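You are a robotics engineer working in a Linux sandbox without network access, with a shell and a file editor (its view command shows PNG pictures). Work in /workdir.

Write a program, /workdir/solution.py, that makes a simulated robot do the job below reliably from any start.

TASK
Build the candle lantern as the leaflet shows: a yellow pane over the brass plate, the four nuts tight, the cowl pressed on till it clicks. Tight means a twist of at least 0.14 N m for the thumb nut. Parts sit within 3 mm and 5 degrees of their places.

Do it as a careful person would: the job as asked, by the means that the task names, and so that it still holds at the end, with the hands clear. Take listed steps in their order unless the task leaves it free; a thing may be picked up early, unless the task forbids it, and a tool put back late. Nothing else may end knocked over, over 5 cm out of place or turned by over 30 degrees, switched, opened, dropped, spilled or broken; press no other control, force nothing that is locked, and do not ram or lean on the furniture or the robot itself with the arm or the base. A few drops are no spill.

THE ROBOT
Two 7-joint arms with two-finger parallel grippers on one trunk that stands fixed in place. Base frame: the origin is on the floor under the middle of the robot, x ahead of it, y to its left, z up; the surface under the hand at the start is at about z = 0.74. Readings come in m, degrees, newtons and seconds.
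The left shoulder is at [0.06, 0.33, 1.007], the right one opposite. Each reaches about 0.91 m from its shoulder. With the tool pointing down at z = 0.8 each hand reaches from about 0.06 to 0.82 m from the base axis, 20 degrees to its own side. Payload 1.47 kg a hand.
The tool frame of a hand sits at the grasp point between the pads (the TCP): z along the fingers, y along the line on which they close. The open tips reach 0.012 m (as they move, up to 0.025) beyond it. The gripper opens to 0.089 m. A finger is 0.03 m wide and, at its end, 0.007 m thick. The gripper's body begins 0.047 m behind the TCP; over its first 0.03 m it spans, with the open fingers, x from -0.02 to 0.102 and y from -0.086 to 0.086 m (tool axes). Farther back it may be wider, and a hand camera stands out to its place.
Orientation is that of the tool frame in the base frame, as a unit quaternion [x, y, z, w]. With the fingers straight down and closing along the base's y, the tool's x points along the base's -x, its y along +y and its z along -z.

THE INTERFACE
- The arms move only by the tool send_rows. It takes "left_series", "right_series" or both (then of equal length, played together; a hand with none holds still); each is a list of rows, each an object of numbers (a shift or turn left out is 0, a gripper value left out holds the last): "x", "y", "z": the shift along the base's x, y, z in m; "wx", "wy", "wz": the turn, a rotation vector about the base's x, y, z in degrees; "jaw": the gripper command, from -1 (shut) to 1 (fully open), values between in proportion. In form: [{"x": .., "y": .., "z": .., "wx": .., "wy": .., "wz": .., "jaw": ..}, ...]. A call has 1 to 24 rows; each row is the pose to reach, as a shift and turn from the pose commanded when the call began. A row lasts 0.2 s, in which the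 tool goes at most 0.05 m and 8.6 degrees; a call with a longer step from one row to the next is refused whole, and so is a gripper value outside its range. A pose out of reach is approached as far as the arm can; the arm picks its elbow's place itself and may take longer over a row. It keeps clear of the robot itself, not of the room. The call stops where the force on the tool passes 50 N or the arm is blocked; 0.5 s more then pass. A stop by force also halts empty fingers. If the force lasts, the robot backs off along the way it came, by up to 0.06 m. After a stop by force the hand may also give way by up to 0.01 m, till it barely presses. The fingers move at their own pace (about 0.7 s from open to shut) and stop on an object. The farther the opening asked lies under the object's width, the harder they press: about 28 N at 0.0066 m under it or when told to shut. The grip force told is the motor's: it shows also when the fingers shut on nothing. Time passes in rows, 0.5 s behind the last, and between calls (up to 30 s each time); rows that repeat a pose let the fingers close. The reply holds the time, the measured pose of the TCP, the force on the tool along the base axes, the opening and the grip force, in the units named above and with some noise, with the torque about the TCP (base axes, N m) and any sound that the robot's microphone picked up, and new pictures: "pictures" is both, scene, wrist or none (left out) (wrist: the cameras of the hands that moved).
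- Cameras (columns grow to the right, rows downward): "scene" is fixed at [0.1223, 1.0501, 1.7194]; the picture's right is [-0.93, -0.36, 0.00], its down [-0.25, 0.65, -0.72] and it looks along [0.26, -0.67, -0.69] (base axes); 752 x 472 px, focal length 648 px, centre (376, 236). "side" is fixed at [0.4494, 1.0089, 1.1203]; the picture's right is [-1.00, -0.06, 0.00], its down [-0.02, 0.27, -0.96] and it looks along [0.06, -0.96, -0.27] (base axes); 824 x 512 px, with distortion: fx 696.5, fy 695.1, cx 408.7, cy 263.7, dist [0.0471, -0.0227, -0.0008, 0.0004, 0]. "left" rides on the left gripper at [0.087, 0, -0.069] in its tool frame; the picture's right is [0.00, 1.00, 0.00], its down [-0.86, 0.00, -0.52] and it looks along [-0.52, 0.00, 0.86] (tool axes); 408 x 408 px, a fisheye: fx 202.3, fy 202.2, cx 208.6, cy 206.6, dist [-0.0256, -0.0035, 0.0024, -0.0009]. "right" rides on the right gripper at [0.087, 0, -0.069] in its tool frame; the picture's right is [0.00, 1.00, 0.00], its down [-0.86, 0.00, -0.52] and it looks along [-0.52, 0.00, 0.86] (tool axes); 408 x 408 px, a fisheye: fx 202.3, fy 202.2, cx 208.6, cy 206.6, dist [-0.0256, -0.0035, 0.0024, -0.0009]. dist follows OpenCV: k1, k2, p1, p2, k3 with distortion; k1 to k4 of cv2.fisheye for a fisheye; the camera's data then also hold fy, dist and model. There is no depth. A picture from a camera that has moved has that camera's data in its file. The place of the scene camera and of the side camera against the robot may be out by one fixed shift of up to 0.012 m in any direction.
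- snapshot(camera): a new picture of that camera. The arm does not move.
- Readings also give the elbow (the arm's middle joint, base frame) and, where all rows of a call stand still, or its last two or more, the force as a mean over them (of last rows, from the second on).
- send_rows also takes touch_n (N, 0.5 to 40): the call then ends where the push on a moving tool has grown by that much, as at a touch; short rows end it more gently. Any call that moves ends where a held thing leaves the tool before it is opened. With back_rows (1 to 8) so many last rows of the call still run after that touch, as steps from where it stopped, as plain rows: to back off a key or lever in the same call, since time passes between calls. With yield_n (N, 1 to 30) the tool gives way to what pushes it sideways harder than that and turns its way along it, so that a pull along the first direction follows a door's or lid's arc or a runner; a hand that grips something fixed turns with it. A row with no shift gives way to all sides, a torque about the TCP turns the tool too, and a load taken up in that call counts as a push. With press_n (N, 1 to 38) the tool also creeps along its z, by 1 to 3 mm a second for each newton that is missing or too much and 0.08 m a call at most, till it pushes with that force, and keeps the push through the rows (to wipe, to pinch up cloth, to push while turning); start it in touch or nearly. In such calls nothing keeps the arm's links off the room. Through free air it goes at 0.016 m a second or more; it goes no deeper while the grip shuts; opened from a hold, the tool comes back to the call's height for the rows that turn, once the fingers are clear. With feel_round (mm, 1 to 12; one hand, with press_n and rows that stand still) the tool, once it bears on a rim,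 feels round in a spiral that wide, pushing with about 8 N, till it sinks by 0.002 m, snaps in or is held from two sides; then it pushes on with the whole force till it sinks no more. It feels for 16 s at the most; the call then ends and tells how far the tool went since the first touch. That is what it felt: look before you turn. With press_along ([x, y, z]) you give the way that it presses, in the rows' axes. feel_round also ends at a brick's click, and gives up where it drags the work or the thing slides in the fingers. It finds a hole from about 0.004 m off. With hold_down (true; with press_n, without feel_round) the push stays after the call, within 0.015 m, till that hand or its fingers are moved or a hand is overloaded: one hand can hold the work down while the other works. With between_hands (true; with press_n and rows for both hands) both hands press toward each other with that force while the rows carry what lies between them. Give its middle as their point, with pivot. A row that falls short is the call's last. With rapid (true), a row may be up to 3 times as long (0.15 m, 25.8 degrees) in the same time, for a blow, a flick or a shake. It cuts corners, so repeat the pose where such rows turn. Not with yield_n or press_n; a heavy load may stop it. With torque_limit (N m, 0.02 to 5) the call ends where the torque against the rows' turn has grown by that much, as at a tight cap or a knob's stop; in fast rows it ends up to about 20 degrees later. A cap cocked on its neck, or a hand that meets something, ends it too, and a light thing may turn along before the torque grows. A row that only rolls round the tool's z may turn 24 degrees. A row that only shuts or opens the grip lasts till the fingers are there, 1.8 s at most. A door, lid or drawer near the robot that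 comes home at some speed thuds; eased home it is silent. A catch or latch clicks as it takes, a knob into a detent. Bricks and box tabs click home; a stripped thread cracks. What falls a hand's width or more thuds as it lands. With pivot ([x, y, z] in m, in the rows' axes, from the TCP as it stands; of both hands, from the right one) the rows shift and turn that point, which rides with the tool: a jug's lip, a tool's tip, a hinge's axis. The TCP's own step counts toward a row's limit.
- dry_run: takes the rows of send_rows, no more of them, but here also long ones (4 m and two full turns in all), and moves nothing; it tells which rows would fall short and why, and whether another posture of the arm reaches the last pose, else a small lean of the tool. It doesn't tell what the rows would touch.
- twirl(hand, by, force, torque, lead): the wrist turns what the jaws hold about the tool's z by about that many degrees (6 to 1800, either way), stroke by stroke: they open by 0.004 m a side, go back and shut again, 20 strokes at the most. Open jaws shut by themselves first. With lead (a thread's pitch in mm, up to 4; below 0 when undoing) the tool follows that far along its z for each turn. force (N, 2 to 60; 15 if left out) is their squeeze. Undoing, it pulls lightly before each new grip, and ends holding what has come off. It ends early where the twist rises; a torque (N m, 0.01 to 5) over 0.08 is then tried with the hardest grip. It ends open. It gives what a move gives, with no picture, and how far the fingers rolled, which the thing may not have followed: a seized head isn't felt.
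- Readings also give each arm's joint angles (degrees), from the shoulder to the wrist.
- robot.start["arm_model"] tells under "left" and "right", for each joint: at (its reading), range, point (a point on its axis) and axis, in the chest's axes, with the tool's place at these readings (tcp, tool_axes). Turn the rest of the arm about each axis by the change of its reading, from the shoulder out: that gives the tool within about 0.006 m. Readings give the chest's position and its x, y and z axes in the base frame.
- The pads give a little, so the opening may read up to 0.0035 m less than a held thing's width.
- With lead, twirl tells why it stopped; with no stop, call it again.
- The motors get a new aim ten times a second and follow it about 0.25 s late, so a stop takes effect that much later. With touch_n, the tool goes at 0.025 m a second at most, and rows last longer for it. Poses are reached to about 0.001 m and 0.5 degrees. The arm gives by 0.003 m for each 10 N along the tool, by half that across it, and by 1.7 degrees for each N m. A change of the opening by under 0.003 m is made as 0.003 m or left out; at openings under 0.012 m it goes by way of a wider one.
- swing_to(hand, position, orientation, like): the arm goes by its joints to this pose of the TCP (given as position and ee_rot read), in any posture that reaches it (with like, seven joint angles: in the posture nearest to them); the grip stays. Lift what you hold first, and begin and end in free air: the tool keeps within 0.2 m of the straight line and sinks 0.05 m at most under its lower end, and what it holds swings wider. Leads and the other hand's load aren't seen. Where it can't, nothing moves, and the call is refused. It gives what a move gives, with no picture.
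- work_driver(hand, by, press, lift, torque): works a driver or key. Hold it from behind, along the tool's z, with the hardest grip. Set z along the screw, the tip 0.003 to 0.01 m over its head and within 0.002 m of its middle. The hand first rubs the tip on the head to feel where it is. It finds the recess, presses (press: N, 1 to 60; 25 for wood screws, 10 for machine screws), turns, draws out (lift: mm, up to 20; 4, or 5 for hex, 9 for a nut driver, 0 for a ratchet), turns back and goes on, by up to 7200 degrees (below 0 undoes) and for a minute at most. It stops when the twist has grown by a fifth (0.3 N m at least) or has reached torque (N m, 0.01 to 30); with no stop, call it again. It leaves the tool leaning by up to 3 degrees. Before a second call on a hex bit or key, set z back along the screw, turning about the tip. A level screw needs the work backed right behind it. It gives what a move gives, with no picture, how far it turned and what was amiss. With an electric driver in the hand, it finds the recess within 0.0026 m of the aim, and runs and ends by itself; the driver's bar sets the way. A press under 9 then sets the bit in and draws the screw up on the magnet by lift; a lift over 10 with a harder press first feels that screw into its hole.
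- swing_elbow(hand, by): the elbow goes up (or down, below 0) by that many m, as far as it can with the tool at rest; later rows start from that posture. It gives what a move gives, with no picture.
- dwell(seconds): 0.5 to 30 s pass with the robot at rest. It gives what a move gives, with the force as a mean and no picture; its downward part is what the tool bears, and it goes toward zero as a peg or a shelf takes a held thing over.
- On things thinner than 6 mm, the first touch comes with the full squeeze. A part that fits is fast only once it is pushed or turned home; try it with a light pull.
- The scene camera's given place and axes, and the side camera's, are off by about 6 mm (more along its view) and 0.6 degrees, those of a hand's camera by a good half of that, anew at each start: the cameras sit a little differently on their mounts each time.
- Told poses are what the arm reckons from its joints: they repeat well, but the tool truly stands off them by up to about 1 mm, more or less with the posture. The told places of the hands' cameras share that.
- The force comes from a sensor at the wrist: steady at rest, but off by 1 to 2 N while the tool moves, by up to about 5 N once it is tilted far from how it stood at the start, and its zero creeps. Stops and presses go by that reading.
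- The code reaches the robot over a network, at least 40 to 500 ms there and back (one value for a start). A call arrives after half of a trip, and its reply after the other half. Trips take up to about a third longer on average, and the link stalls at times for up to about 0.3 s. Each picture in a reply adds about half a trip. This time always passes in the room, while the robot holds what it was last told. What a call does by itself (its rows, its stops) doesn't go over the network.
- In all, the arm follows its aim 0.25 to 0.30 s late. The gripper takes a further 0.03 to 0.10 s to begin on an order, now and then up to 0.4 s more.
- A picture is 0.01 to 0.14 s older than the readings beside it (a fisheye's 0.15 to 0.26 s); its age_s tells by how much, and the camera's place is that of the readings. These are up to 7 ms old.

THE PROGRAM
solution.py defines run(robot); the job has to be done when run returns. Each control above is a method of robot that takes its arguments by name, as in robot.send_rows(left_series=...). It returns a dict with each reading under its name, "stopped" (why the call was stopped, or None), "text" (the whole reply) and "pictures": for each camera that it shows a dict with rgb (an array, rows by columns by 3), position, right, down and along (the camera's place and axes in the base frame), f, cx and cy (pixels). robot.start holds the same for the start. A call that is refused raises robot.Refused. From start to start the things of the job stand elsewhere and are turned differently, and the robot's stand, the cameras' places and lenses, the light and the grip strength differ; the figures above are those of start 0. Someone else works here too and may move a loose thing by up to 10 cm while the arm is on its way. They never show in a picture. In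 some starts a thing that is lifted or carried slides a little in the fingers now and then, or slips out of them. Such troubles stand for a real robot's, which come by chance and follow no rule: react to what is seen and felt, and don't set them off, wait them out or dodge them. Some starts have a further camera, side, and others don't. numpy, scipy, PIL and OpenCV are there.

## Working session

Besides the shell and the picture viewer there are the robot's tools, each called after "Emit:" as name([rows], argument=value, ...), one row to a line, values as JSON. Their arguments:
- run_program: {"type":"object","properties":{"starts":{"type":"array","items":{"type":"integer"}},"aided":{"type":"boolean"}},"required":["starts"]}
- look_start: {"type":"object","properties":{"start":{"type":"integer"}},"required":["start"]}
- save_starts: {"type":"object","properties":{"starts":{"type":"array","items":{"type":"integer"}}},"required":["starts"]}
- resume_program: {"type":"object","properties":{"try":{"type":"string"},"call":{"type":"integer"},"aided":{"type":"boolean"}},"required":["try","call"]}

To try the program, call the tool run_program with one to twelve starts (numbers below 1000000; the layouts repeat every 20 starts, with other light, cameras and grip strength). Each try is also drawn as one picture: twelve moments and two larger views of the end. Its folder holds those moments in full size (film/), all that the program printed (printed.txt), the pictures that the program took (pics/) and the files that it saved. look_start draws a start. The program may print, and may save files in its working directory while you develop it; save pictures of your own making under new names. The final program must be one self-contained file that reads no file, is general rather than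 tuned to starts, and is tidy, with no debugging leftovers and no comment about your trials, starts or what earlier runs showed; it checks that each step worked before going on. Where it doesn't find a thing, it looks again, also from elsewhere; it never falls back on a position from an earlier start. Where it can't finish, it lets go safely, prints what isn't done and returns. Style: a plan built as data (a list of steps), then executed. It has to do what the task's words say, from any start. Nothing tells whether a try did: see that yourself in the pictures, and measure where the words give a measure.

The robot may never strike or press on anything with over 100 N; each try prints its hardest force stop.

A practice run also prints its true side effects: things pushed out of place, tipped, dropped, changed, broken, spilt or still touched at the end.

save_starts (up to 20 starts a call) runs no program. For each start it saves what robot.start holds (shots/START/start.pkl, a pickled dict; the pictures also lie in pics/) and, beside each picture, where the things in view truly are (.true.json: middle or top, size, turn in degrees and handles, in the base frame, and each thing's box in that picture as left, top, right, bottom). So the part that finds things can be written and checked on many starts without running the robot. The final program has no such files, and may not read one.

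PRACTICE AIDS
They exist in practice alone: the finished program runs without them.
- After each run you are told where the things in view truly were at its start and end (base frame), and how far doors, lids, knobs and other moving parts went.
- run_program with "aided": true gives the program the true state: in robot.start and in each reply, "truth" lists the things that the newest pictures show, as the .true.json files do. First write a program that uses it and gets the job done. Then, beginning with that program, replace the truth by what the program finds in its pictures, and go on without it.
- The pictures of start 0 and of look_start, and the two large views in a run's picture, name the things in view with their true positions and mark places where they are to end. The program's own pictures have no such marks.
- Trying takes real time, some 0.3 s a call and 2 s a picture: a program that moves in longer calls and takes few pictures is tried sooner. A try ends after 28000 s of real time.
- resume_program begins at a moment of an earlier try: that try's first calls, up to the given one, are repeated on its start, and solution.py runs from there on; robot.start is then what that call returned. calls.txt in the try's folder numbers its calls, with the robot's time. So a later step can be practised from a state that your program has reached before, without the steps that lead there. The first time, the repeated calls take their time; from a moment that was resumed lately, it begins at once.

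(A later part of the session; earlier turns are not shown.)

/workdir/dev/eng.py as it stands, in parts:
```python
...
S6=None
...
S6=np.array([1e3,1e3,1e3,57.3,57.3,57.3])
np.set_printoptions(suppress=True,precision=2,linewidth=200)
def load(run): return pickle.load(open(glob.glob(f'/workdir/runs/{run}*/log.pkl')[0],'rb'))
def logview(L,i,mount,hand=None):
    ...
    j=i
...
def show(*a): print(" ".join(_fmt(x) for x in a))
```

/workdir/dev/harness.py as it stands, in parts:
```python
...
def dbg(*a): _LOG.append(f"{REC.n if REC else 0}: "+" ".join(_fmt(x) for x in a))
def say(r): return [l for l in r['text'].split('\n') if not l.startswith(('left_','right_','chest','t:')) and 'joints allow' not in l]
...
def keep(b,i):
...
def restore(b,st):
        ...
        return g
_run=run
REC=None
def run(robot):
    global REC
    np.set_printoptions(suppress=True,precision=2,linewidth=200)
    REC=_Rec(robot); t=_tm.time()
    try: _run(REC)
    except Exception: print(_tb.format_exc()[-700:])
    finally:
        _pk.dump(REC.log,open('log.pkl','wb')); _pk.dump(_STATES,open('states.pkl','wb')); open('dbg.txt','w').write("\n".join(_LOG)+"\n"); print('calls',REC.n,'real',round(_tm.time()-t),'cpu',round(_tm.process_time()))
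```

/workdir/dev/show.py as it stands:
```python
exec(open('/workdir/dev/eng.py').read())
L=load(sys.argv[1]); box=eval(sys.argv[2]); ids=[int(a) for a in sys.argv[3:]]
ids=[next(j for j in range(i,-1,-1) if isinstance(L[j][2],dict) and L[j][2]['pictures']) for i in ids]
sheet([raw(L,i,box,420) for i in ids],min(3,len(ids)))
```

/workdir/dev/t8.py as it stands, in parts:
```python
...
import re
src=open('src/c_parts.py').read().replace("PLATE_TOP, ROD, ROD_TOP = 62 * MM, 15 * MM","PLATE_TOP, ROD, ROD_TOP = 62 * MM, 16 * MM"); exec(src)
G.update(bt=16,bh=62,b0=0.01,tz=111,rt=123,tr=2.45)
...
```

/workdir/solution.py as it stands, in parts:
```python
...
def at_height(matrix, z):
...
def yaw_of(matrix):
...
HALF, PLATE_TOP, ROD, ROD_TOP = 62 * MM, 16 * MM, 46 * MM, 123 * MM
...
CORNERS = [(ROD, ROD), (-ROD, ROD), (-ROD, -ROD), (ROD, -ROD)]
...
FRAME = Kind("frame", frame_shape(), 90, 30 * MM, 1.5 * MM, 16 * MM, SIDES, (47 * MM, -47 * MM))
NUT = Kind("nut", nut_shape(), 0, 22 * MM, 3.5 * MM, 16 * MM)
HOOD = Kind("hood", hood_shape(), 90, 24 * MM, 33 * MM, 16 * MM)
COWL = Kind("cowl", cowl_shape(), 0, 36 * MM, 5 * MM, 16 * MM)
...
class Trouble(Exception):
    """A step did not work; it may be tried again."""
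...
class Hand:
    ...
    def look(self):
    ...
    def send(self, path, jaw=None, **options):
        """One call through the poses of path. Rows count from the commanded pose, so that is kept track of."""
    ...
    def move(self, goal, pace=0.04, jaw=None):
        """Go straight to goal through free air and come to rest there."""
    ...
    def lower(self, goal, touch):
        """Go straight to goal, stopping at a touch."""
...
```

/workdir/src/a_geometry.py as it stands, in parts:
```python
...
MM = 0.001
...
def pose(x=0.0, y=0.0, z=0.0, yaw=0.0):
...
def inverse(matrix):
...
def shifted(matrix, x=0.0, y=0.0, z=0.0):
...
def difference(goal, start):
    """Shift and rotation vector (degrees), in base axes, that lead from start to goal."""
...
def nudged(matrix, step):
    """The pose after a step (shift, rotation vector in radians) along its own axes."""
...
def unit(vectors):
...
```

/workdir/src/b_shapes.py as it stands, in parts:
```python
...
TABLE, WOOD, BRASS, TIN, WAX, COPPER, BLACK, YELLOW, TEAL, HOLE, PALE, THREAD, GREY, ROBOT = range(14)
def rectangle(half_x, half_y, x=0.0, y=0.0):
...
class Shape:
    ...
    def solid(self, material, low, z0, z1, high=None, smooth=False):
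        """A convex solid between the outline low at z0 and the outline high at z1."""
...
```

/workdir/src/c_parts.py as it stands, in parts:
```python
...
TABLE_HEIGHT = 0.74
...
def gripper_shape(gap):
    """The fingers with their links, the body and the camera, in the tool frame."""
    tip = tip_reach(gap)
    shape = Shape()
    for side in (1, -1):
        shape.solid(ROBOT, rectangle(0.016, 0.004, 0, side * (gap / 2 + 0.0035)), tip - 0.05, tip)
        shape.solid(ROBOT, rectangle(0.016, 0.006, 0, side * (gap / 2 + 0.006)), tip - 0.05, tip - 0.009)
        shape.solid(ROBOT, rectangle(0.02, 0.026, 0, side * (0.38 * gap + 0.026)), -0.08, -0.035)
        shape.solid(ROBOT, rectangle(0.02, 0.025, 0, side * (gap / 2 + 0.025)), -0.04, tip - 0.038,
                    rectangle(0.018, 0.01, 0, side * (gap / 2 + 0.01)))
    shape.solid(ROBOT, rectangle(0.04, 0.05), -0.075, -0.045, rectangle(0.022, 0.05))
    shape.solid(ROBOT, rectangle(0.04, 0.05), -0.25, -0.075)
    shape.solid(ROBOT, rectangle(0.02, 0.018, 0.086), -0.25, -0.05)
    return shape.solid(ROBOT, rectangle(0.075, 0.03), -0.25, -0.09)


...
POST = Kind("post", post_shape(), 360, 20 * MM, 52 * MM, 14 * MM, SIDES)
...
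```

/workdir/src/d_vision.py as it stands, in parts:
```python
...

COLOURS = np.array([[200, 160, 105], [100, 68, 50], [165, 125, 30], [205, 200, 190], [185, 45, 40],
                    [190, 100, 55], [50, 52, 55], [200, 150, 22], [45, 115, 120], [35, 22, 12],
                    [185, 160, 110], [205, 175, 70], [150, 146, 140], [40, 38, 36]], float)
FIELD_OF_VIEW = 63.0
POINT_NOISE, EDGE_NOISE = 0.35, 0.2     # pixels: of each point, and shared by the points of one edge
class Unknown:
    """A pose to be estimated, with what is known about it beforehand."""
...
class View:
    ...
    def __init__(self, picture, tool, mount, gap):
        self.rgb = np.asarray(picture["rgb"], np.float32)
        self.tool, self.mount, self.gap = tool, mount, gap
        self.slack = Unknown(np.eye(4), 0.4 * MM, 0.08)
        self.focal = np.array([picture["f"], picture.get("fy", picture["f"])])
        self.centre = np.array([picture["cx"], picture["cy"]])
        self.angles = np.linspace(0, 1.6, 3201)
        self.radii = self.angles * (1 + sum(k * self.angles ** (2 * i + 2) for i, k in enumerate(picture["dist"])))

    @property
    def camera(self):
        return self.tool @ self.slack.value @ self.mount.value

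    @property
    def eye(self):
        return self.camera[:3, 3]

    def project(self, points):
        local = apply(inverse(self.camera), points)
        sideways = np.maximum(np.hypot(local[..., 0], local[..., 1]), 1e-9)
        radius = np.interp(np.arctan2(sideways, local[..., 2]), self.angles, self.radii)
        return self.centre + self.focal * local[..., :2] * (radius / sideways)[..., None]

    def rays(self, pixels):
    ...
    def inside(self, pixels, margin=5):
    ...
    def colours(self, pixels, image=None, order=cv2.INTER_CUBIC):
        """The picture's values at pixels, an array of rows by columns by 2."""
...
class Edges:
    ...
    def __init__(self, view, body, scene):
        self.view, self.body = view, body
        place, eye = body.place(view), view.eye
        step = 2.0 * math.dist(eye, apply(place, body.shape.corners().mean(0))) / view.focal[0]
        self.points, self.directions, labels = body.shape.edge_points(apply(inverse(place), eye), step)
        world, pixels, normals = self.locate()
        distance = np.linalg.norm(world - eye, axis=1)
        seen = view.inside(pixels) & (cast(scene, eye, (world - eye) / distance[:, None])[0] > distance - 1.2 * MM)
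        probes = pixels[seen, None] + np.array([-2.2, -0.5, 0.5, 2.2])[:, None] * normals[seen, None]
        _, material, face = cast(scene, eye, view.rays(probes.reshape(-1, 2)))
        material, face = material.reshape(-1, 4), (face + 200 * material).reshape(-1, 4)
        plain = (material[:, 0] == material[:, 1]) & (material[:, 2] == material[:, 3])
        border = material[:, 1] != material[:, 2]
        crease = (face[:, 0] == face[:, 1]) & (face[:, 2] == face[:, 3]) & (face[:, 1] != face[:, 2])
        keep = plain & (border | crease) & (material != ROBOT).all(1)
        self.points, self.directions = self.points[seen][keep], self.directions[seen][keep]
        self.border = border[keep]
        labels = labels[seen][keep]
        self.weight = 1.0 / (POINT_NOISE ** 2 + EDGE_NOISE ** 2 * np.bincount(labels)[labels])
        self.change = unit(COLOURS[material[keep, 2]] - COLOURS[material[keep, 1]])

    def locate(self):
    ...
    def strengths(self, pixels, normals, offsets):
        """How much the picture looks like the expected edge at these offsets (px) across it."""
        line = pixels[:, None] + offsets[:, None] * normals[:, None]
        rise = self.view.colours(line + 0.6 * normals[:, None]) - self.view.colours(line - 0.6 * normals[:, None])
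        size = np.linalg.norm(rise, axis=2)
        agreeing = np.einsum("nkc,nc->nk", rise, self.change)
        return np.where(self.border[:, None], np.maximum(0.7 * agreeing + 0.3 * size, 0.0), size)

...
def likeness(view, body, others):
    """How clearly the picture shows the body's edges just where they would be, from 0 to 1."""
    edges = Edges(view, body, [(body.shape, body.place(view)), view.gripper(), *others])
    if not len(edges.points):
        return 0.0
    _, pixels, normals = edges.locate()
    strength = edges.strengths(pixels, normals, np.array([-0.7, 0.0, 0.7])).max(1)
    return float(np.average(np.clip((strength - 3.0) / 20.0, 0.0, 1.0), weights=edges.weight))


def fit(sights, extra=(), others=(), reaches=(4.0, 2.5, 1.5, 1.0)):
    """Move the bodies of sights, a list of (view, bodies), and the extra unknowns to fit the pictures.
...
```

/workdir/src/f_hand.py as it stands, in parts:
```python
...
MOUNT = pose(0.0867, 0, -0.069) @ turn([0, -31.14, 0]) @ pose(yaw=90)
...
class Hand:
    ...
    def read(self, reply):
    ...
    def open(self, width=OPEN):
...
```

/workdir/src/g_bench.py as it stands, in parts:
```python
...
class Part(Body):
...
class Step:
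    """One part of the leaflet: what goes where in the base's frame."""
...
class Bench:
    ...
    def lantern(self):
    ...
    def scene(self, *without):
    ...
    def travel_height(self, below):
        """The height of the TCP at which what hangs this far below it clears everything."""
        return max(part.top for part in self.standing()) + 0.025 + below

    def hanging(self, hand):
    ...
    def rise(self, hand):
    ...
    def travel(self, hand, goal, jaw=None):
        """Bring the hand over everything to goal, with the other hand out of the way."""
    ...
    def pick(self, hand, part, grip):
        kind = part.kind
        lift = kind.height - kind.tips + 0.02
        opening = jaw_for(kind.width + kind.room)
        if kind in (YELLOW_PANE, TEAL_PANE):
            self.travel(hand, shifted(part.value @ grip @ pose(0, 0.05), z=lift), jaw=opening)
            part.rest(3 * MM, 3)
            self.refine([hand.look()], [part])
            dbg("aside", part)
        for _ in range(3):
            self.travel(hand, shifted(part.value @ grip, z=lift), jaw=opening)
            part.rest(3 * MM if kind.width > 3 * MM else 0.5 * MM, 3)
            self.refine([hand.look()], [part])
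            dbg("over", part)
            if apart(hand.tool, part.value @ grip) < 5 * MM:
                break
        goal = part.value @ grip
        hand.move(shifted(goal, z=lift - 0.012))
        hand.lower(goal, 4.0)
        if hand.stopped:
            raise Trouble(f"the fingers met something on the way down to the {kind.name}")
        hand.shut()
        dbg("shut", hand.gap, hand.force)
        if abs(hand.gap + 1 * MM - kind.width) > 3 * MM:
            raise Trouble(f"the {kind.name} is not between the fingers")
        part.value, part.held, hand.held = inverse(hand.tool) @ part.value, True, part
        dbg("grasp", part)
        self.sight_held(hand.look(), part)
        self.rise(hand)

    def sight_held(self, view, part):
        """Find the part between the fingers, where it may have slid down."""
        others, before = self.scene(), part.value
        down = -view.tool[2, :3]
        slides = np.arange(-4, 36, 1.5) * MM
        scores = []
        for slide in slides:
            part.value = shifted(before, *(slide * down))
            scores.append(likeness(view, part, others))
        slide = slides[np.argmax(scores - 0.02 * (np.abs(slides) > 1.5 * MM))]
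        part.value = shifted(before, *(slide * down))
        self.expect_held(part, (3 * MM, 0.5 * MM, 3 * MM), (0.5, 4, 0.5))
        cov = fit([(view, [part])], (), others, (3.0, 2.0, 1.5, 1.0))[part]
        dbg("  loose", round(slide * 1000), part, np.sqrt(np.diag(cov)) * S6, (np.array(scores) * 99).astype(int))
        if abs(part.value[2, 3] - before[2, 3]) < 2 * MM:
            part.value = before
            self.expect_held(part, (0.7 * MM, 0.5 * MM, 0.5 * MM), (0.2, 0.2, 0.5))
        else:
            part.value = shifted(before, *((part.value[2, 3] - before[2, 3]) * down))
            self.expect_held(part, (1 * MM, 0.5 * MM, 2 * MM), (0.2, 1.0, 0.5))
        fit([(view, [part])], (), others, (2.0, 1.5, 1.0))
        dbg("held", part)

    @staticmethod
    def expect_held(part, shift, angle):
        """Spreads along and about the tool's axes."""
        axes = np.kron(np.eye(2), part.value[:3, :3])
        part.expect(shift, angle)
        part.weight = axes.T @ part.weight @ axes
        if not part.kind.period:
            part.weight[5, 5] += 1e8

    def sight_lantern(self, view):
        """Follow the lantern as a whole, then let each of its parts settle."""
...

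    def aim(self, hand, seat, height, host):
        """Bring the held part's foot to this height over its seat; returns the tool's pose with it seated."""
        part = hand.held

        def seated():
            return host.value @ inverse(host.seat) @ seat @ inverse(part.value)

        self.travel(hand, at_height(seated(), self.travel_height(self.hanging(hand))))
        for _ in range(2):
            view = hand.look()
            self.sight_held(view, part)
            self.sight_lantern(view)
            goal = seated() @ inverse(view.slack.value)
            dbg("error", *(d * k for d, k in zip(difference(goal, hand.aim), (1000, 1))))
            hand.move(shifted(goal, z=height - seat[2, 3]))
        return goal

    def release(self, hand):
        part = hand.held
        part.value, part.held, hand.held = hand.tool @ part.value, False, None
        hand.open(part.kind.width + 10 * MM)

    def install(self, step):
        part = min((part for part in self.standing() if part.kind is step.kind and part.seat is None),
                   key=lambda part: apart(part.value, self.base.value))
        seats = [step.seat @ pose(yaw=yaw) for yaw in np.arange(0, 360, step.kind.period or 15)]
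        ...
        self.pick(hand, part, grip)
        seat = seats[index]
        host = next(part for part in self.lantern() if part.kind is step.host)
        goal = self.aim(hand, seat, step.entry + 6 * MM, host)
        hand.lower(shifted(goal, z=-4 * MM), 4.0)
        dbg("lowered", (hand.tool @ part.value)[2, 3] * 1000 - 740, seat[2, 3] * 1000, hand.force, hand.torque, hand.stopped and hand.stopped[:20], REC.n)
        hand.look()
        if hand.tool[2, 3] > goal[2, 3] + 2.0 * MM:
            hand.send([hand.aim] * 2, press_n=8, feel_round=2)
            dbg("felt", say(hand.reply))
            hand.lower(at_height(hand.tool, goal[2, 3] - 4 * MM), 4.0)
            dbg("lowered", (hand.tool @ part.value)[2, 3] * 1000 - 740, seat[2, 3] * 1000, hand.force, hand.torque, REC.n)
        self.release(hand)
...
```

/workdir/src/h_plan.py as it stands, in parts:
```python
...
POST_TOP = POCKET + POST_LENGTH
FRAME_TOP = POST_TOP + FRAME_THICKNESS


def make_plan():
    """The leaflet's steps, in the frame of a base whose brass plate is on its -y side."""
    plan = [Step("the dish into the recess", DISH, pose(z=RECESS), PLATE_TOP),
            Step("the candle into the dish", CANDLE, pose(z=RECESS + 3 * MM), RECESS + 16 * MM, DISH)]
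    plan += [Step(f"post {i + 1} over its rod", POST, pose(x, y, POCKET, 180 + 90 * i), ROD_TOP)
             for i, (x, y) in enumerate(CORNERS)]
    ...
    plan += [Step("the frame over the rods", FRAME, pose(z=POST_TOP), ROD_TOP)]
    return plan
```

View /workdir/dev/a.png

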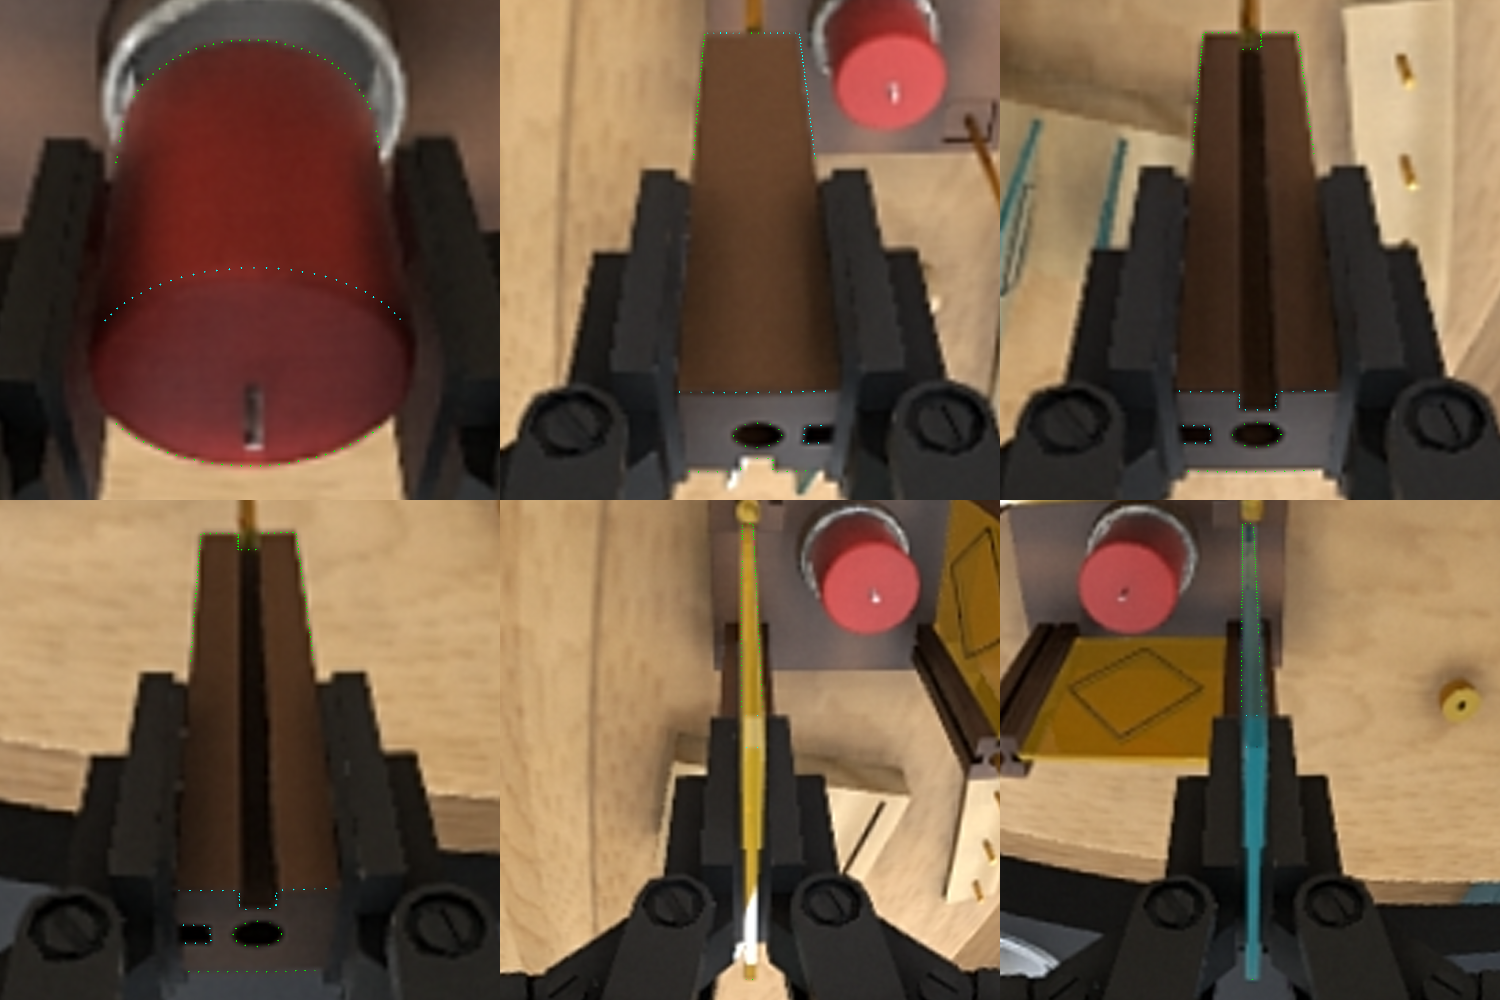

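```bash
cd /workdir && python - <<'E'
s=open('src/c_parts.py').read()
a=s.index("        shape.solid(ROBOT, rectangle(0.016, 0.004"); b=s.index("    shape.solid(ROBOT, rectangle(0.04, 0.05), -0.075")
s=s[:a]+'''        def slab(half_x, inner, outer):
            return rectangle(half_x, (outer - inner) / 2, 0, side * ((gap + inner + outer) / 2))

        shape.solid(ROBOT, slab(0.016, 0.0, 0.0075), tip - 0.04, tip)
        shape.solid(ROBOT, slab(0.016, 0.003, 0.012), tip - 0.05, tip - 0.009)
        shape.solid(ROBOT, slab(0.02, 0.004, 0.052 - 0.12 * gap), -0.08, -0.035)
        shape.solid(ROBOT, slab(0.02, 0.004, 0.05), -0.04, tip - 0.038, slab(0.018, 0.004, 0.02))
'''+s[b:]
open('src/c_parts.py','w').write(s)
s=open('src/d_vision.py').read()
s=s.replace('''        self.change = unit(COLOURS[material[keep, 2]] - COLOURS[material[keep, 1]])
''','''        self.materials = material[keep, 1:3]
''')
s=s.replace('''        agreeing = np.einsum("nkc,nc->nk", rise, self.change)
''','''        before, after = (np.where((material == TABLE)[:, None, None], self.view.colours(line + side * normals[:, None]),
                                  COLOURS[material][:, None]) for material, side in zip(self.materials.T, (-2.0, 2.0)))
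        agreeing = (rise * unit(after - before)).sum(2)
''')
s=s.replace('''for i, k in enumerate(picture["dist"])))
''','''for i, k in enumerate(picture["dist"])))
        self.rgb *= self.balance()

    def balance(self):
        """The gain for each colour that gives the table its usual colour."""
        pixels = np.mgrid[8:self.rgb.shape[1]:6, 8:self.rgb.shape[0]:6].reshape(2, -1).T
        rays = self.rays(pixels)
        spots = self.eye + rays * ((TABLE_HEIGHT - self.eye[2]) / np.minimum(rays[:, 2], -1e-3))[:, None]
        red, green, blue = (self.rgb[pixels[:, 1], pixels[:, 0]] + 1.0).T
        wood = (self.inside(pixels) & np.all((spots[:, :2] > TABLE_AREA[0]) & (spots[:, :2] < TABLE_AREA[1]), 1)
                & (abs(green / red - 0.8) < 0.11) & (abs(blue / red - 0.54) < 0.2) & (red > 90))
        if wood.sum() < 30:
            return 1.0
        wood &= red >= np.median(red[wood])
        return COLOURS[TABLE] / np.median(np.c_[red, green, blue][wood], 0)
''')
s=s.replace('self.rgb = np.asarray(picture["rgb"], np.float32)','self.rgb = np.array(picture["rgb"], np.float32)')
s=s.replace("FIELD_OF_VIEW = 63.0","TABLE_AREA = ((0.2, -0.52), (0.82, 0.62))\nFIELD_OF_VIEW = 63.0")
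s=s.replace("[[200, 160, 105], [100","[[205, 165, 115], [100")
open('src/d_vision.py','w').write(s)
E
python dev/t10.py | tail -14
```

```text
103 post 0 0.99 0.99 0.45 [-1.1 -0.2  0.7  0.4  0.5 -0. ] [-0.8 -0.2  0.3  0.3  0.2 -0.1] 1
105 post 0 0.89 0.89 0.43 [-1.1 -0.2  0.7  0.3  0.5 -0. ] [-0.9 -0.   0.3  0.2  0.1 -0.1] 0.91
123 post 0 0.83 0.83 0.41 [-0.3  0.4  0.4  0.3 -0.  -0.1] [-0.3  0.4  0.4  0.2 -0.  -0.2] 0.89
125 post 0 0.76 0.76 0.35 [-0.3  0.2  0.5  0.4 -0.  -0.1] [-0.3  0.3  0.4  0.3 -0.  -0.2] 0.82
145 yellow pane 9 0.74 0.7 0.74 [ 0.6 -0.1 -0.1  0.3 -0.  -0.3] [ 0.5  0.1 -0.   0.1 -0.  -0.4] 0.89
147 yellow pane 9 0.87 0.82 0.87 [ 2.3 -0.1 -0.9  0.2  0.5 -0.4] [ 0.9  0.  -0.3  0.1  0.1 -0.4] 0.92
167 yellow pane -2 0.72 0.64 0.72 [-0.3 -0.  -0.9  0.  -0.3 -0.1] [-0.3 -0.  -0.7  0.  -0.1 -0.1] 0.87
169 yellow pane 0 0.94 0.94 0.86 [ 1.  -0.1 -1.   0.1  0.1 -0.1] [ 0.8 -0.1 -0.9  0.   0.1 -0.1] 0.94
191 teal pane 0 0.85 0.85 0.59 [-0.4 -0.1 -0.3  0.2 -0.  -0.6] [-0.3  0.1 -0.4  0.1 -0.  -0.6] 0.63
193 teal pane 0 0.9 0.9 0.7 [ 0.1  0.  -0.6  0.2  0.1 -0.4] [ 0.1  0.2 -0.6  0.1  0.1 -0.4] 0.78
215 teal pane 2 0.84 0.68 0.65 [ 1.7 -0.1 -0.1  0.   0.  -0.3] [ 1.1 -0.   0.2  0.  -0.1 -0.3] 0.6
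217 teal pane 2 0.84 0.67 0.72 [-2.4 -0.1  1.3 -0.1 -4.1 -0.5] [ 0.4  0.1  0.5  0.  -0.  -0.1] 0.53
234 frame 0 0.92 0.92 0.28 [-0.4  0.4  0.4 -0.2 -0.2 -0.1] [-0.4  0.4  0.4 -0.1 -0.1 -0.1] 0.92
236 frame 0 0.9 0.9 0.32 [-0.4  0.4  0.4 -0.  -0.1 -0.1] [-0.4  0.4  0.4 -0.  -0.1 -0.1] 0.91
```

```bash
cd /workdir && cat > dev/t11.py <<'E'
exec(open('dev/eng.py').read())
L=load('007'); m=Unknown(nudged(MOUNT,np.array([-1.02,0.21,2.44,-0.31,-0.16,-0.05])/S6),1e-3,1)
for c,o,ids in ((96,(367.73,347.52,750,18.59),(96,101,103,109)),(123,(351.76,394.85,750,107.87),(124,129,137)),(152,(335.32,443.46,750,-71.18),(153,157,165))):
    G0=inverse(logview(L,ids[0],m).tool)@pose(*np.array(o[:3])/1000,o[3]); part=Part(POST,G0); part.held=True
    for i in ids:
        v=logview(L,i,m); down=-v.tool[2,:3]; sc=[]; sl=np.arange(-3,30,1.5)*MM
        for s in sl: part.value=shifted(G0,*(s*down)); sc.append(likeness(v,part,[]))
        part.value=shifted(G0,*(sl[np.argmax(sc)]*down)); Bench.expect_held(part,(3*MM,.5*MM,3*MM),(.5,4,.5)); fit([(v,[part])],(),[],(4,2.5,1.5,1,1)); d=difference(part.value,G0)
        show(i,round(sl[np.argmax(sc)]*1000),round(max(sc),2),np.r_[d[0]*1000,d[1]].round(1),part.support)
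for i in range(95,102): 
    r=L[i][2]; print(i,L[i][0],r['text'].split('\n')[0],r.get('left_finger_gap'),[l for l in r['text'].split('\n') if not l.startswith(('left_','right_','chest','t:')) and 'joints allow' not in l])
E
python dev/t11.py
```

```text
96 2 0.54 [ 2.1 -0.1  0.2 -0.1  1.   0. ] 0.3358
101 15 0.95 [-1.5 -0.2 14.8  0.1 -0.6 -0. ] 0.9097
103 15 0.96 [-1.5 -0.5 14.8  0.3 -0.7 -0.1] 0.9722
109 15 0.95 [-1.6 -0.6 14.8  0.3 -0.6 -0.1] 0.9583
124 0 0.46 [-1.2  0.1  1.8  0.2  0.4 -0.1] 0.2578
129 0 0.98 [-0.   0.2  1.3  0.3  0.8 -0.1] 1
137 0 0.95 [ 0.2  0.   1.2  0.4  0.8 -0.1] 0.9771
153 0 0.67 [ 0.2  0.1  0.6  0.6  0.2 -0. ] 0.9701
157 0 0.73 [-0.   0.1  0.7  0.6  0.2 -0.1] 0.9124
165 0 0.65 [-0.  -0.   0.9  0.6  0.3 -0.1] 0.8309
95 send_rows t: 136.8 0.02 []
96 snapshot taken None ['taken']
97 send_rows t: 138.7 0.02 []
98 send_rows t: 143.6 0.02 []
99 send_rows t: 145.1 0.02 []
100 send_rows t: 146.2 0.02 []
101 snapshot taken None ['taken']
```

```bash
cd /workdir && python - <<'E'
s=open('src/d_vision.py').read()
s=s.replace("np.maximum(0.7 * agreeing + 0.3 * size, 0.0), size)","0.7 * np.maximum(agreeing, 0.0) + 0.3 * size, size)")
s=s.replace('''"""How clearly the picture shows the body's edges just where they would be, from 0 to 1."""''','''"""The body's edges that the picture shows just where they would be, less those that it does not."""''')
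s=s.replace("return float(np.average(np.clip((strength - 3.0) / 20.0, 0.0, 1.0), weights=edges.weight))","return float(edges.weight @ (np.clip((strength - 3.0) / 20.0, 0.0, 1.0) - 0.4)) * EDGE_NOISE ** 2")
open('src/d_vision.py','w').write(s)
s=open('src/g_bench.py').read()
a=s.index("    def sight_held(self"); b=s.index("    @staticmethod\n    def expect_held")
s=s[:a]+'''    def sight_held(self, view, part):
        """Find the part between the fingers, where it may have slid down."""
        others, down = self.scene(), -view.tool[2, :3]
        slides = np.arange(-4.5, (part.kind.height - part.kind.tips) / MM, 1.5) * MM
        scores = []
        for slide in slides:
            part.value = shifted(part.grasp, *(slide * down))
            scores.append(likeness(view, part, others))
        slide = slides[np.argmax(scores - 0.6 * (np.abs(slides) > 2 * MM))]
        slid = abs(slide) > 2 * MM
        part.value = shifted(part.grasp, *(slide * slid * down))
        self.expect_held(part, (0.6 * MM, 0.5 * MM, 3 * MM if slid else 0.6 * MM), (0.25, 0.6 if slid else 0.25, 0.5))
        fit([(view, [part])], (), others, (2.5, 1.5, 1.0))
        dbg("held", round(slide * 1000), (part.value - part.grasp)[:3, 3] * 1000, part, np.round(scores, 1)[:14])

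'''+s[b:]
s=s.replace('''        dbg("grasp", part)
        self.sight_held(hand.look(), part)
''','''        part.grasp = part.value
        dbg("grasp", part)
''')
s=s.replace("+ 0.025 + below","+ 0.03 + below")
a=s.index("    def aim(self"); b=s.index("    def release(self")
s=s[:a]+'''    def aim(self, hand, step, seat):
        """Line the held part up over its seat; returns the tool's pose with it seated."""
        part = hand.held
        host = next(other for other in self.lantern() if other.kind is step.host)
        hover = step.entry + 8 * MM - seat[2, 3]
        for _ in range(4):
            view = hand.look()
            self.sight_held(view, part)
            self.sight_lantern(view)
            goal = host.value @ inverse(host.seat) @ seat @ inverse(view.slack.value @ part.value)
            shift, rotation = difference(goal, hand.aim)
            dbg("error", shift * 1000, rotation)
            hand.move(at_height(goal, hand.aim[2, 3]))
            if -shift[2] < hover + 0.03 and np.linalg.norm(shift[:2]) < 3 * MM:
                break
            hand.lower(shifted(goal, z=hover), TOUCH)
        return goal

    def insert(self, hand, step, seat):
        part = hand.held
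        above = self.base.value @ seat @ inverse(part.value)
        self.travel(hand, at_height(above, self.travel_height(self.hanging(hand))))
        for attempt in range(4):
            goal = self.aim(hand, step, seat)
            slide = max(0.0, (part.value - part.grasp)[2, 3])
            for feel in (False, True):
                if feel:
                    hand.send([hand.aim] * 2, press_n=8, feel_round=2)
                    dbg("felt", say(hand.reply), hand.stopped)
                hand.lower(at_height(hand.aim, goal[2, 3] - slide - 5 * MM), TOUCH)
                short = hand.tool[2, 3] - goal[2, 3]
                dbg("lowered, short", short * 1000, hand.force, hand.torque, bool(hand.stopped))
                if short < 1.5 * MM or step.kind is NUT:
                    return
            hand.move(at_height(hand.aim, goal[2, 3] + step.entry + 8 * MM - seat[2, 3]))
        raise Trouble(f"the {part.kind.name} does not go in")

'''+s[b:]
a=s.index("        seat = seats[index]")
s=s[:a]+'''        seat = seats[index]
        self.insert(hand, step, seat)
        if step.finish:
            step.finish(self, hand, part, seat)
        else:
            self.release(hand)
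        part.seat = seat
        part.value = self.base.value @ seat
        self.rise(hand)
'''
s=s.replace("PARK = ","TOUCH = 4.0\nPARK = ")
open('src/g_bench.py','w').write(s)
s=open('src/h_plan.py').read()
s=s.replace('''    return plan''','''    plan += [Step(f"nut {i + 1} tight", NUT, pose(x, y, FRAME_TOP), ROD_TOP, finish=tighten)
             for i, (x, y) in enumerate(CORNERS[::2] + CORNERS[1::2])]
    plan += [Step("the hood into the frame", HOOD, pose(z=HOOD_FOOT), FRAME_TOP, FRAME),
             Step("the cowl on the chimney", COWL, pose(z=COWL_FOOT), HOOD_FOOT + 50 * MM, HOOD, press_home)]
    return plan''').replace("FRAME_THICKNESS\n","FRAME_THICKNESS\nHOOD_FOOT = FRAME_TOP - 5 * MM\nCOWL_FOOT = HOOD_FOOT + 40 * MM\n\n\ndef tighten(*a): return tighten_dev(*a)\ndef press_home(*a): return press_dev(*a)\n",1)
open('src/h_plan.py','w').write(s)
E
cat > dev/mk.py <<'E'
"""mk.py body [run key]: build solution.py from src + dev/body, optionally resuming from a kept state"""
import sys,glob,pickle,base64
s=''.join(open(f).read() for f in sorted(glob.glob('/workdir/src/*.py')))
if sys.argv[1]!='-': s+=open(f'/workdir/dev/{sys.argv[1]}.py').read()
s+=open('/workdir/dev/harness.py').read()
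if len(sys.argv)>2:
    d=glob.glob(f'/workdir/runs/{sys.argv[2]}*/')[0]; st=pickle.load(open(d+'states.pkl','rb'))[int(sys.argv[3])]; st['step']=int(sys.argv[3])
    st['start']={k:v for k,v in pickle.load(open('/workdir/runs/008_start0/log.pkl','rb'))[0][2].items() if k in('arm_model','chest position')}
    s+=f"\nimport base64\nSTATE=_pk.loads(base64.b64decode({base64.b64encode(pickle.dumps(st))!r}))\n"; print('resume',d,'call',st['call'])
open('/workdir/solution.py','w').write(s); compile(s,'s','exec')
E
python - <<'E'
s=open('/workdir/dev/harness.py').read()
s=s.replace("_run=run\n","_run=run\nSTATE=None\n").replace("    try: _run(REC)","    if STATE: REC.start={**STATE['start'],**REC.start}; REC.n=STATE['call']; REC.log=[('start',{},REC.start)]*(REC.n+1)\n    try: _run(REC)")
open('/workdir/dev/harness.py','w').write(s)
E
cat > dev/run1.py <<'E'

def tighten_dev(b,hand,part,seat):
    hand.look()
    for k in range(4):
        hand.read(b.robot.twirl(hand=hand.name,by=720,lead=0.8,torque=0.2))
        dbg('twirl',say(hand.reply),hand.stopped,(hand.tool@part.value)[:3,3]*1000,yaw_of(hand.tool),hand.gap,hand.force,hand.torque,hand.reply['t'])
        hand.look()
        if hand.stopped: break
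    b.release(hand)
def run(robot):
    b=Bench(robot); restore(b,STATE)
    for i,s in list(enumerate(make_plan()))[STATE['step']:12]: keep(b,i); b.install(s)
    keep(b,i+1)
E
python dev/mk.py run1 008 6
```

```text
resume /workdir/runs/008_start0/ call 130
```

Emit:
resume_program(try="008_start0", call=130)

```text
start 0: the program ran to its end; ended at 524 s after 143 calls; force stops 0; side effects: lantern frame is still touched; picture: runs/009_start0/film.png
truly, at the start (base frame, m): lantern base middle [0.506, 0.211, 0.802], turned -80.0 degrees; candle dish middle [0.318, 0.106, 0.748], turned 151.0 degrees; stub candle middle [0.363, 0.032, 0.762], turned 137.0 degrees; grooved post middle [0.336, 0.442, 0.795], turned -72.0 degrees; yellow pane middle [0.452, 0.389, 0.791], turned -94.0 degrees; grooved post middle [0.352, 0.395, 0.795], turned 108.0 degrees; teal pane middle [0.487, 0.387, 0.791], turned -94.0 degrees; grooved post middle [0.367, 0.347, 0.795], turned 18.0 degrees; yellow pane middle [0.557, 0.382, 0.791], turned -94.0 degrees; grooved post middle [0.383, 0.3, 0.795], turned -72.0 degrees; teal pane middle [0.522, 0.384, 0.791], turned -94.0 degrees; top frame middle [0.596, -0.027, 0.745], turned -164.0 degrees; copper hood middle [0.346, -0.211, 0.765], turned 93.0 degrees; thumb nut middle [0.564, -0.146, 0.747], turned 83.0 degrees; thumb nut middle [0.56, -0.218, 0.747], turned -64.0 degrees; thumb nut middle [0.451, 0.039, 0.747], turned -175.0 degrees
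truly, at the end (base frame, m): lantern base middle [0.503, 0.225, 0.802], turned -89.0 degrees; candle dish middle [0.503, 0.224, 0.761], turned -179.0 degrees; stub candle middle [0.503, 0.223, 0.779], turned -174.0 degrees; grooved post middle [0.457, 0.178, 0.798], turned 1.0 degrees; yellow pane middle [0.553, 0.226, 0.799], turned 84.0 degrees; grooved post middle [0.456, 0.271, 0.798], turned -89.0 degrees; teal pane middle [0.499, 0.256, 0.799], turned -171.0 degrees; grooved post middle [0.548, 0.271, 0.801], turned -129.0 degrees; yellow pane middle [0.457, 0.225, 0.799], turned 91.0 degrees; grooved post middle [0.549, 0.179, 0.798], turned 89.0 degrees; teal pane middle [0.503, 0.179, 0.799], turned -179.0 degrees; top frame middle [0.502, 0.21, 0.883], turned -173.0 degrees; copper hood middle [0.346, -0.211, 0.765], turned 93.0 degrees; thumb nut middle [0.564, -0.146, 0.747], turned 83.0 degrees; thumb nut middle [0.56, -0.218, 0.747], turned -64.0 degrees; thumb nut middle [0.451, 0.039, 0.747], turned -175.0 degrees
Traceback (most recent call last):
  File "solution.py", line 1052, in run
    try: _run(REC)
         ~~~~^^^^^
  File "solution.py", line 1010, in run
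    for i,s in list(enumerate(make_plan()))[STATE['step']:12]: keep(b,i); b.install(s)
                                                                          ~~~~~~~~~^^^
  File "solution.py", line 960, in install
    self.insert(hand, step, seat)
    ~~~~~~~~~~~^^^^^^^^^^^^^^^^^^
  File "solution.py", line 945, in insert
    raise Trouble(f"the {part.kind.name} does not go in")
<run_path>.Trouble: the frame does not go in

calls 273 real 242 cpu 10
```

```bash
cd /workdir && ls runs | tail -1; cut -c1-420 runs/009*/dbg.txt | grep -v "grasp\|shut\|KEEP" | sed 's/n \[[^]]*\] //'
```

```text
009_start0
130: STEP yellow pane 1 into its grooves 3.104 left 130
134: aside [yellow pane [557.31 381.96 748.  ] yaw -93.76 sup 0.97/123]
138: over [yellow pane [557.42 382.17 747.97] yaw -93.04 sup 0.83/171]
145: held 0 [ 0.15 -0.18  0.03] [yellow pane [ 0.15  0.25 74.96] yaw -0.26 sup 0.94/143] [2.7 3.3 3.9 5.4 4.7 4.  3.5 2.7 2.2 1.8 1.9 1.8 1.9 1.9]
145: lanteryaw -79.24 n [-0.16 -0.11] sup 0.91/262] 0.94 [-0.06  0.01 -0.07 -0.02  0.    0.01]
145: error [   0.58    0.84 -136.33] [ 0.   -0.04 -0.26]
148: held 0 [ 0.2  -0.47  0.01] [yellow pane [ 0.2  -0.04 74.94] yaw -0.21 sup 1.00/250] [2.7 3.3 3.9 5.4 4.5 3.7 3.5 3.  2.7 2.3 2.7 2.6 2.4 2.5]
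148: lanteryaw -79.04 n [-0.2  -0.25] sup 0.92/284] 0.95 [ 0.09  0.03 -0.2  -0.01  0.04 -0.  ]
148: error [  0.04  -0.63 -95.32] [0.14 0.21 0.22]
150: lowered, short 87.67 [0.2 0.3 0.8] [-0.05  0.    0.01] True
151: felt ['the left tool went since the first touch: [-0.0025, 0.0015, -0.0797]'] None
152: lowered, short 0.6709 [ 0.3  0.3 -0.2] [-0.04  0.05  0.02] True
154: STEP yellow pane 2 into its grooves 3.136 left 154
157: aside [yellow pane [452.31 388.85 747.93] yaw -93.31 sup 0.90/125]
161: over [yellow pane [452.19 388.8  747.96] yaw -92.35 sup 0.77/173]
168: held 0 [-0.05  0.3   0.02] [yellow pane [ 0.25 -0.03 74.65] yaw -0.20 sup 0.98/225] [1.  1.4 2.  2.9 2.1 2.  1.9 2.1 1.5 1.2 1.4 1.5 1.6 1.8]
168: lanteryaw -79.56 n [-0.13 -0.27] sup 0.87/232] 0.89 [ 0.1  -0.07  0.21  0.03  0.01  0.01]
168: error [   0.75   -0.95 -135.98] [ 0.09  0.2  -0.62]
171: held 0 [-0.09  0.21 -0.11] [yellow pane [ 0.21 -0.12 74.53] yaw -0.12 sup 0.95/254] [1.3 1.6 2.  3.1 2.2 2.1 2.1 2.5 1.8 1.7 2.  2.  2.3 2.3]
171: lanteryaw -79.52 n [-0.08 -0.25] sup 0.94/261] 0.96 [ 0.02  0.   -0.05  0.02  0.    0.  ]
171: error [  0.02   0.17 -95.34] [-0.09  0.11  0.11]
173: lowered, short 0.2628 [-0.4  0.6  0.8] [-0.07 -0.02  0.  ] True
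175: STEP teal pane 1 into its grooves 3.073 left 175
178: aside [teal pane [522.02 384.64 748.01] yaw -92.54 sup 0.93/106]
182: over [teal pane [521.94 384.8  748.01] yaw -91.82 sup 0.73/174]
189: held 0 [0.16 0.28 0.09] [teal pane [-0.26  0.14 74.98] yaw -0.34 sup 0.70/146] [0.7 0.9 1.2 2.6 2.  1.4 1.7 1.4 0.8 0.7 1.  0.7 0.7 0.8]
189: lanteryaw -79.32 n [-0.04 -0.25] sup 0.76/223] 0.79 [-0.07 -0.04 -0.15 -0.   -0.01 -0.01]
189: error [  -0.51    1.05 -136.71] [-0.17  0.09 -0.01]
192: held 0 [0.07 0.27 0.12] [teal pane [-0.35  0.13 75.  ] yaw -0.42 sup 0.64/144] [0.6 1.1 1.2 2.6 2.  1.6 1.7 1.7 1.2 1.1 1.4 1.3 1.3 1.3]
192: lanteryaw -79.43 n [-0.02 -0.16] sup 0.91/242] 0.9 [ 0.06 -0.03 -0.06  0.04 -0.02 -0.  ]
192: error [  0.05  -0.51 -94.79] [-0.08 -0.01 -0.18]
194: lowered, short 0.7444 [0.6 0.5 1. ] [-0.05  0.1   0.  ] True
196: STEP teal pane 2 into its grooves 1.207 left 196
199: aside [teal pane [487.11 386.45 747.96] yaw -92.15 sup 0.97/125]
203: over [teal pane [487.29 386.65 747.94] yaw -91.26 sup 0.70/174]
210: held 0 [-0.14 -0.52 -0.1 ] [teal pane [ 0.02 -0.43 74.06] yaw -0.35 sup 0.69/248] [2.2 2.6 3.4 4.4 3.3 2.9 2.8 2.  1.2 1.2 1.4 1.5 1.3 1.3]
210: lanteryaw -79.70 n [ 0.07 -0.16] sup 0.94/207] 0.96 [-0.03  0.1   0.07 -0.01  0.01  0.01]
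210: error [   0.77    0.29 -136.13] [-0.36  0.09 -0.53]
213: held 0 [-0.09 -0.63 -0.1 ] [teal pane [ 0.07 -0.55 74.05] yaw -0.17 sup 0.83/230] [1.8 2.2 3.2 4.  3.1 2.8 3.  2.8 2.1 2.2 2.4 2.6 2.6 2.7]
213: lanteryaw -79.53 n [ 0.08 -0.1 ] sup 0.84/234] 0.94 [ 0.01 -0.01  0.34  0.03 -0.02 -0.01]
213: error [ -0.04  -0.08 -94.61] [-0.23 -0.02  0.36]
215: lowered, short 85.15 [0.7 0.6 1.8] [-0.01 -0.04  0.  ] True
216: felt ['the left tool went since the first touch: [0.0013, 0.0009, -0.005]'] None
217: lowered, short 78.25 [-0.5  0.7 -1.3] [-0.03  0.14  0.02] True
219: held 0 [-0.24 -0.48 -0.09] [teal pane [-0.08 -0.4  74.07] yaw -0.43 sup 0.78/234] [2.7 3.  4.3 4.5 3.8 3.5 3.4 3.1 2.2 2.1 2.3 2.6 2.5 2.6]
219: lanteryaw -80.47 n [ 0.12 -0.22] sup 0.40/231] 0.31 [-0.03  0.26 -0.61 -0.07  0.01 -0.  ]
219: error [ -2.47  -0.68 -96.26] [-0.38  1.71 -3.28]
221: lowered, short 79.95 [ 0.8  0.7 -2.2] [-0.01  0.09  0.05] True
222: felt ['the left tool went since the first touch: [0.0, 0.0016, -0.0053]', 'stopped in row 2 (left hand): it sank and bears again, or is held from two sides; the commanded pose is now the measured one'] stopped in row 2 (left hand): it sank and bears again, or is held from two sides; the commanded pose is now the measured one
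223: lowered, short 74.65 [ 0.6  0.3 -2.8] [-0.08  0.12  0.06] True
225: held 0 [-0.23 -0.58 -0.15] [teal pane [-0.07 -0.5  74.  ] yaw -0.47 sup 0.76/241] [2.1 2.5 4.1 4.3 3.5 3.2 3.5 3.1 2.1 2.3 1.3 1.6 1.6 1.7]
225: lanteryaw -79.93 n [ 0.1  -0.26] sup 0.14/237] 0.17 [ 0.12  0.28  0.01 -0.02  0.01  0.01]
225: error [ -3.19  -1.61 -94.5 ] [ 0.91  0.27 -1.01]
228: held 0 [-0.29 -0.66 -0.14] [teal pane [-0.13 -0.58 74.01] yaw -0.26 sup 0.82/229] [2.2 2.6 4.2 4.3 3.4 3.  3.2 2.8 2.  2.3 2.5 2.8 2.8 2.9]
228: lanteryaw -80.31 n [ 0.05 -0.21] sup 0.16/231] 0.17 [ 0.23 -0.13  0.03  0.02  0.   -0.02]
228: error [ -1.3    0.13 -94.87] [-0.22 -0.07 -0.18]
230: lowered, short 0.3083 [-0.1 -0.2  0. ] [0.03 0.05 0.01] True
232: STEP the frame over the rods 0.9596 left 232
235: over [frame [595.96 -27.13 739.9 ] yaw -163.66 sup 0.91/492]
242: held 2 [0.83 0.27 0.36] [frame [ 0.15 47.27 26.5 ] yaw -0.30 sup 0.97/420] [-2.  -1.   2.4  8.8 10.4  4.3  0.8 -0.5 -1.1]
242: lanteryaw -81.30 n [ 0.05 -0.21] sup 0.17/137] 0.24 [-0.07  0.01 -0.01  0.   -0.01  0.  ]
242: error [  0.39  -0.86 -48.88] [ 0.1  -0.02 -1.29]
244: lowered, short 19.99 [-0.3  1.2  0.8] [-0.1  0.   0. ] True
245: felt ['the left tool went since the first touch: [0.0023, 0.0019, -0.0011]'] None
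246: lowered, short 18.19 [ 0.  -0.5 -0.9] [0.06 0.02 0.01] True
248: held -5 [ 0.6   0.29 -5.15] [frame [-0.07 47.29 20.99] yaw -0.16 sup 0.55/404] [ 4.3  3.3  3.2  3.7  2.1 -0.1 -1.  -1.6 -2.2]
248: lanteryaw -81.52 n [ 0.04 -0.22] sup 0.23/129] 0.26 [ 0.1   0.14  0.01 -0.01  0.01 -0.  ]
248: error [ -3.67  -4.21 -33.16] [0.64 2.02 0.57]
251: held 0 [-0.25  0.03  0.1 ] [frame [-0.93 47.03 26.23] yaw -0.24 sup 0.44/389] [ 4.1  3.8  3.6  3.7  1.7 -0.1 -1.5 -2.2 -2.6]
251: lanteryaw -82.81 n [ 0.04 -0.21] sup 0.12/130] 0.25 [-0.09  0.18 -0.06 -0.01 -0.01  0.01]
251: error [  2.     1.86 -22.98] [-0.14 -0.95 -1.48]
253: lowered, short 18.08 [0.  0.7 0.5] [-0.01  0.01  0.02] True
254: felt ['the left tool went since the first touch: [0.0022, 0.0012, -0.0004]'] None
255: lowered, short 17.18 [-0.2  0.  -0.5] [ 0.04 -0.02  0.02] True
258: held 2 [-0.22 -0.01  1.07] [frame [-0.9  46.99 27.2 ] yaw -0.17 sup 0.23/391] [ 2.  -0.  -0.9  0.8  1.4 -0.2 -0.8 -2.2 -3.8]
258: lanteryaw -83.43 n [ 0.04 -0.22] sup 0.11/125] 0.22 [ 0.   -0.   -0.01  0.    0.   -0.  ]
258: error [ -2.5   -1.81 -27.3 ] [ 0.09 -0.31 -0.05]
261: held -5 [ 0.06  0.15 -5.01] [frame [-0.62 47.15 21.13] yaw -0.40 sup 0.37/407] [ 2.  -0.2 -0.7  0.9  1.3 -0.3 -1.2 -2.3 -4. ]
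261: lanteryaw -83.02 n [ 0.04 -0.2 ] sup 0.13/130] 0.22 [-0.09 -0.1  -0.24  0.01 -0.    0.01]
261: error [ -0.53  -0.18 -34.21] [ 0.15 -0.37  0.22]
263: lowered, short 22.17 [-0.2  0.1 -0.7] [ 0.01 -0.02  0.02] True
264: felt ['the left tool went since the first touch: [-0.001, -0.001, -0.0004]'] None
265: lowered, short 21.07 [-0.4  0.4  0. ] [-0.03 -0.02  0.  ] True
268: held 0 [-0.25  0.1   0.46] [frame [-0.92 47.1  26.59] yaw 0.23 sup 0.23/386] [ 0.5 -0.9 -0.3  1.4  0.7 -1.3 -2.4 -3.6 -4.4]
268: lanteryaw -81.78 n [ 0.05 -0.18] sup 0.23/113] 0.18 [-0.05  0.   -0.23 -0.   -0.    0.  ]
268: error [ -1.21   1.56 -22.64] [0.58 1.12 3.5 ]
270: lowered, short 15.94 [-0.1  0.7  0.2] [-0.05  0.04  0.  ] True
271: felt ['the left tool went since the first touch: [-0.0004, 0.0008, -0.0007]'] None
272: lowered, short 14.44 [-0.1  0.5  0.5] [-0.07  0.03 -0.01] True
```

```bash
cd /workdir && sed -i 's/def load(run): return/def load(run): return/' dev/eng.py && python dev/show.py 009 "(208,150,70)" 148 171 192 213 219 225
```

```text
(no output)
```

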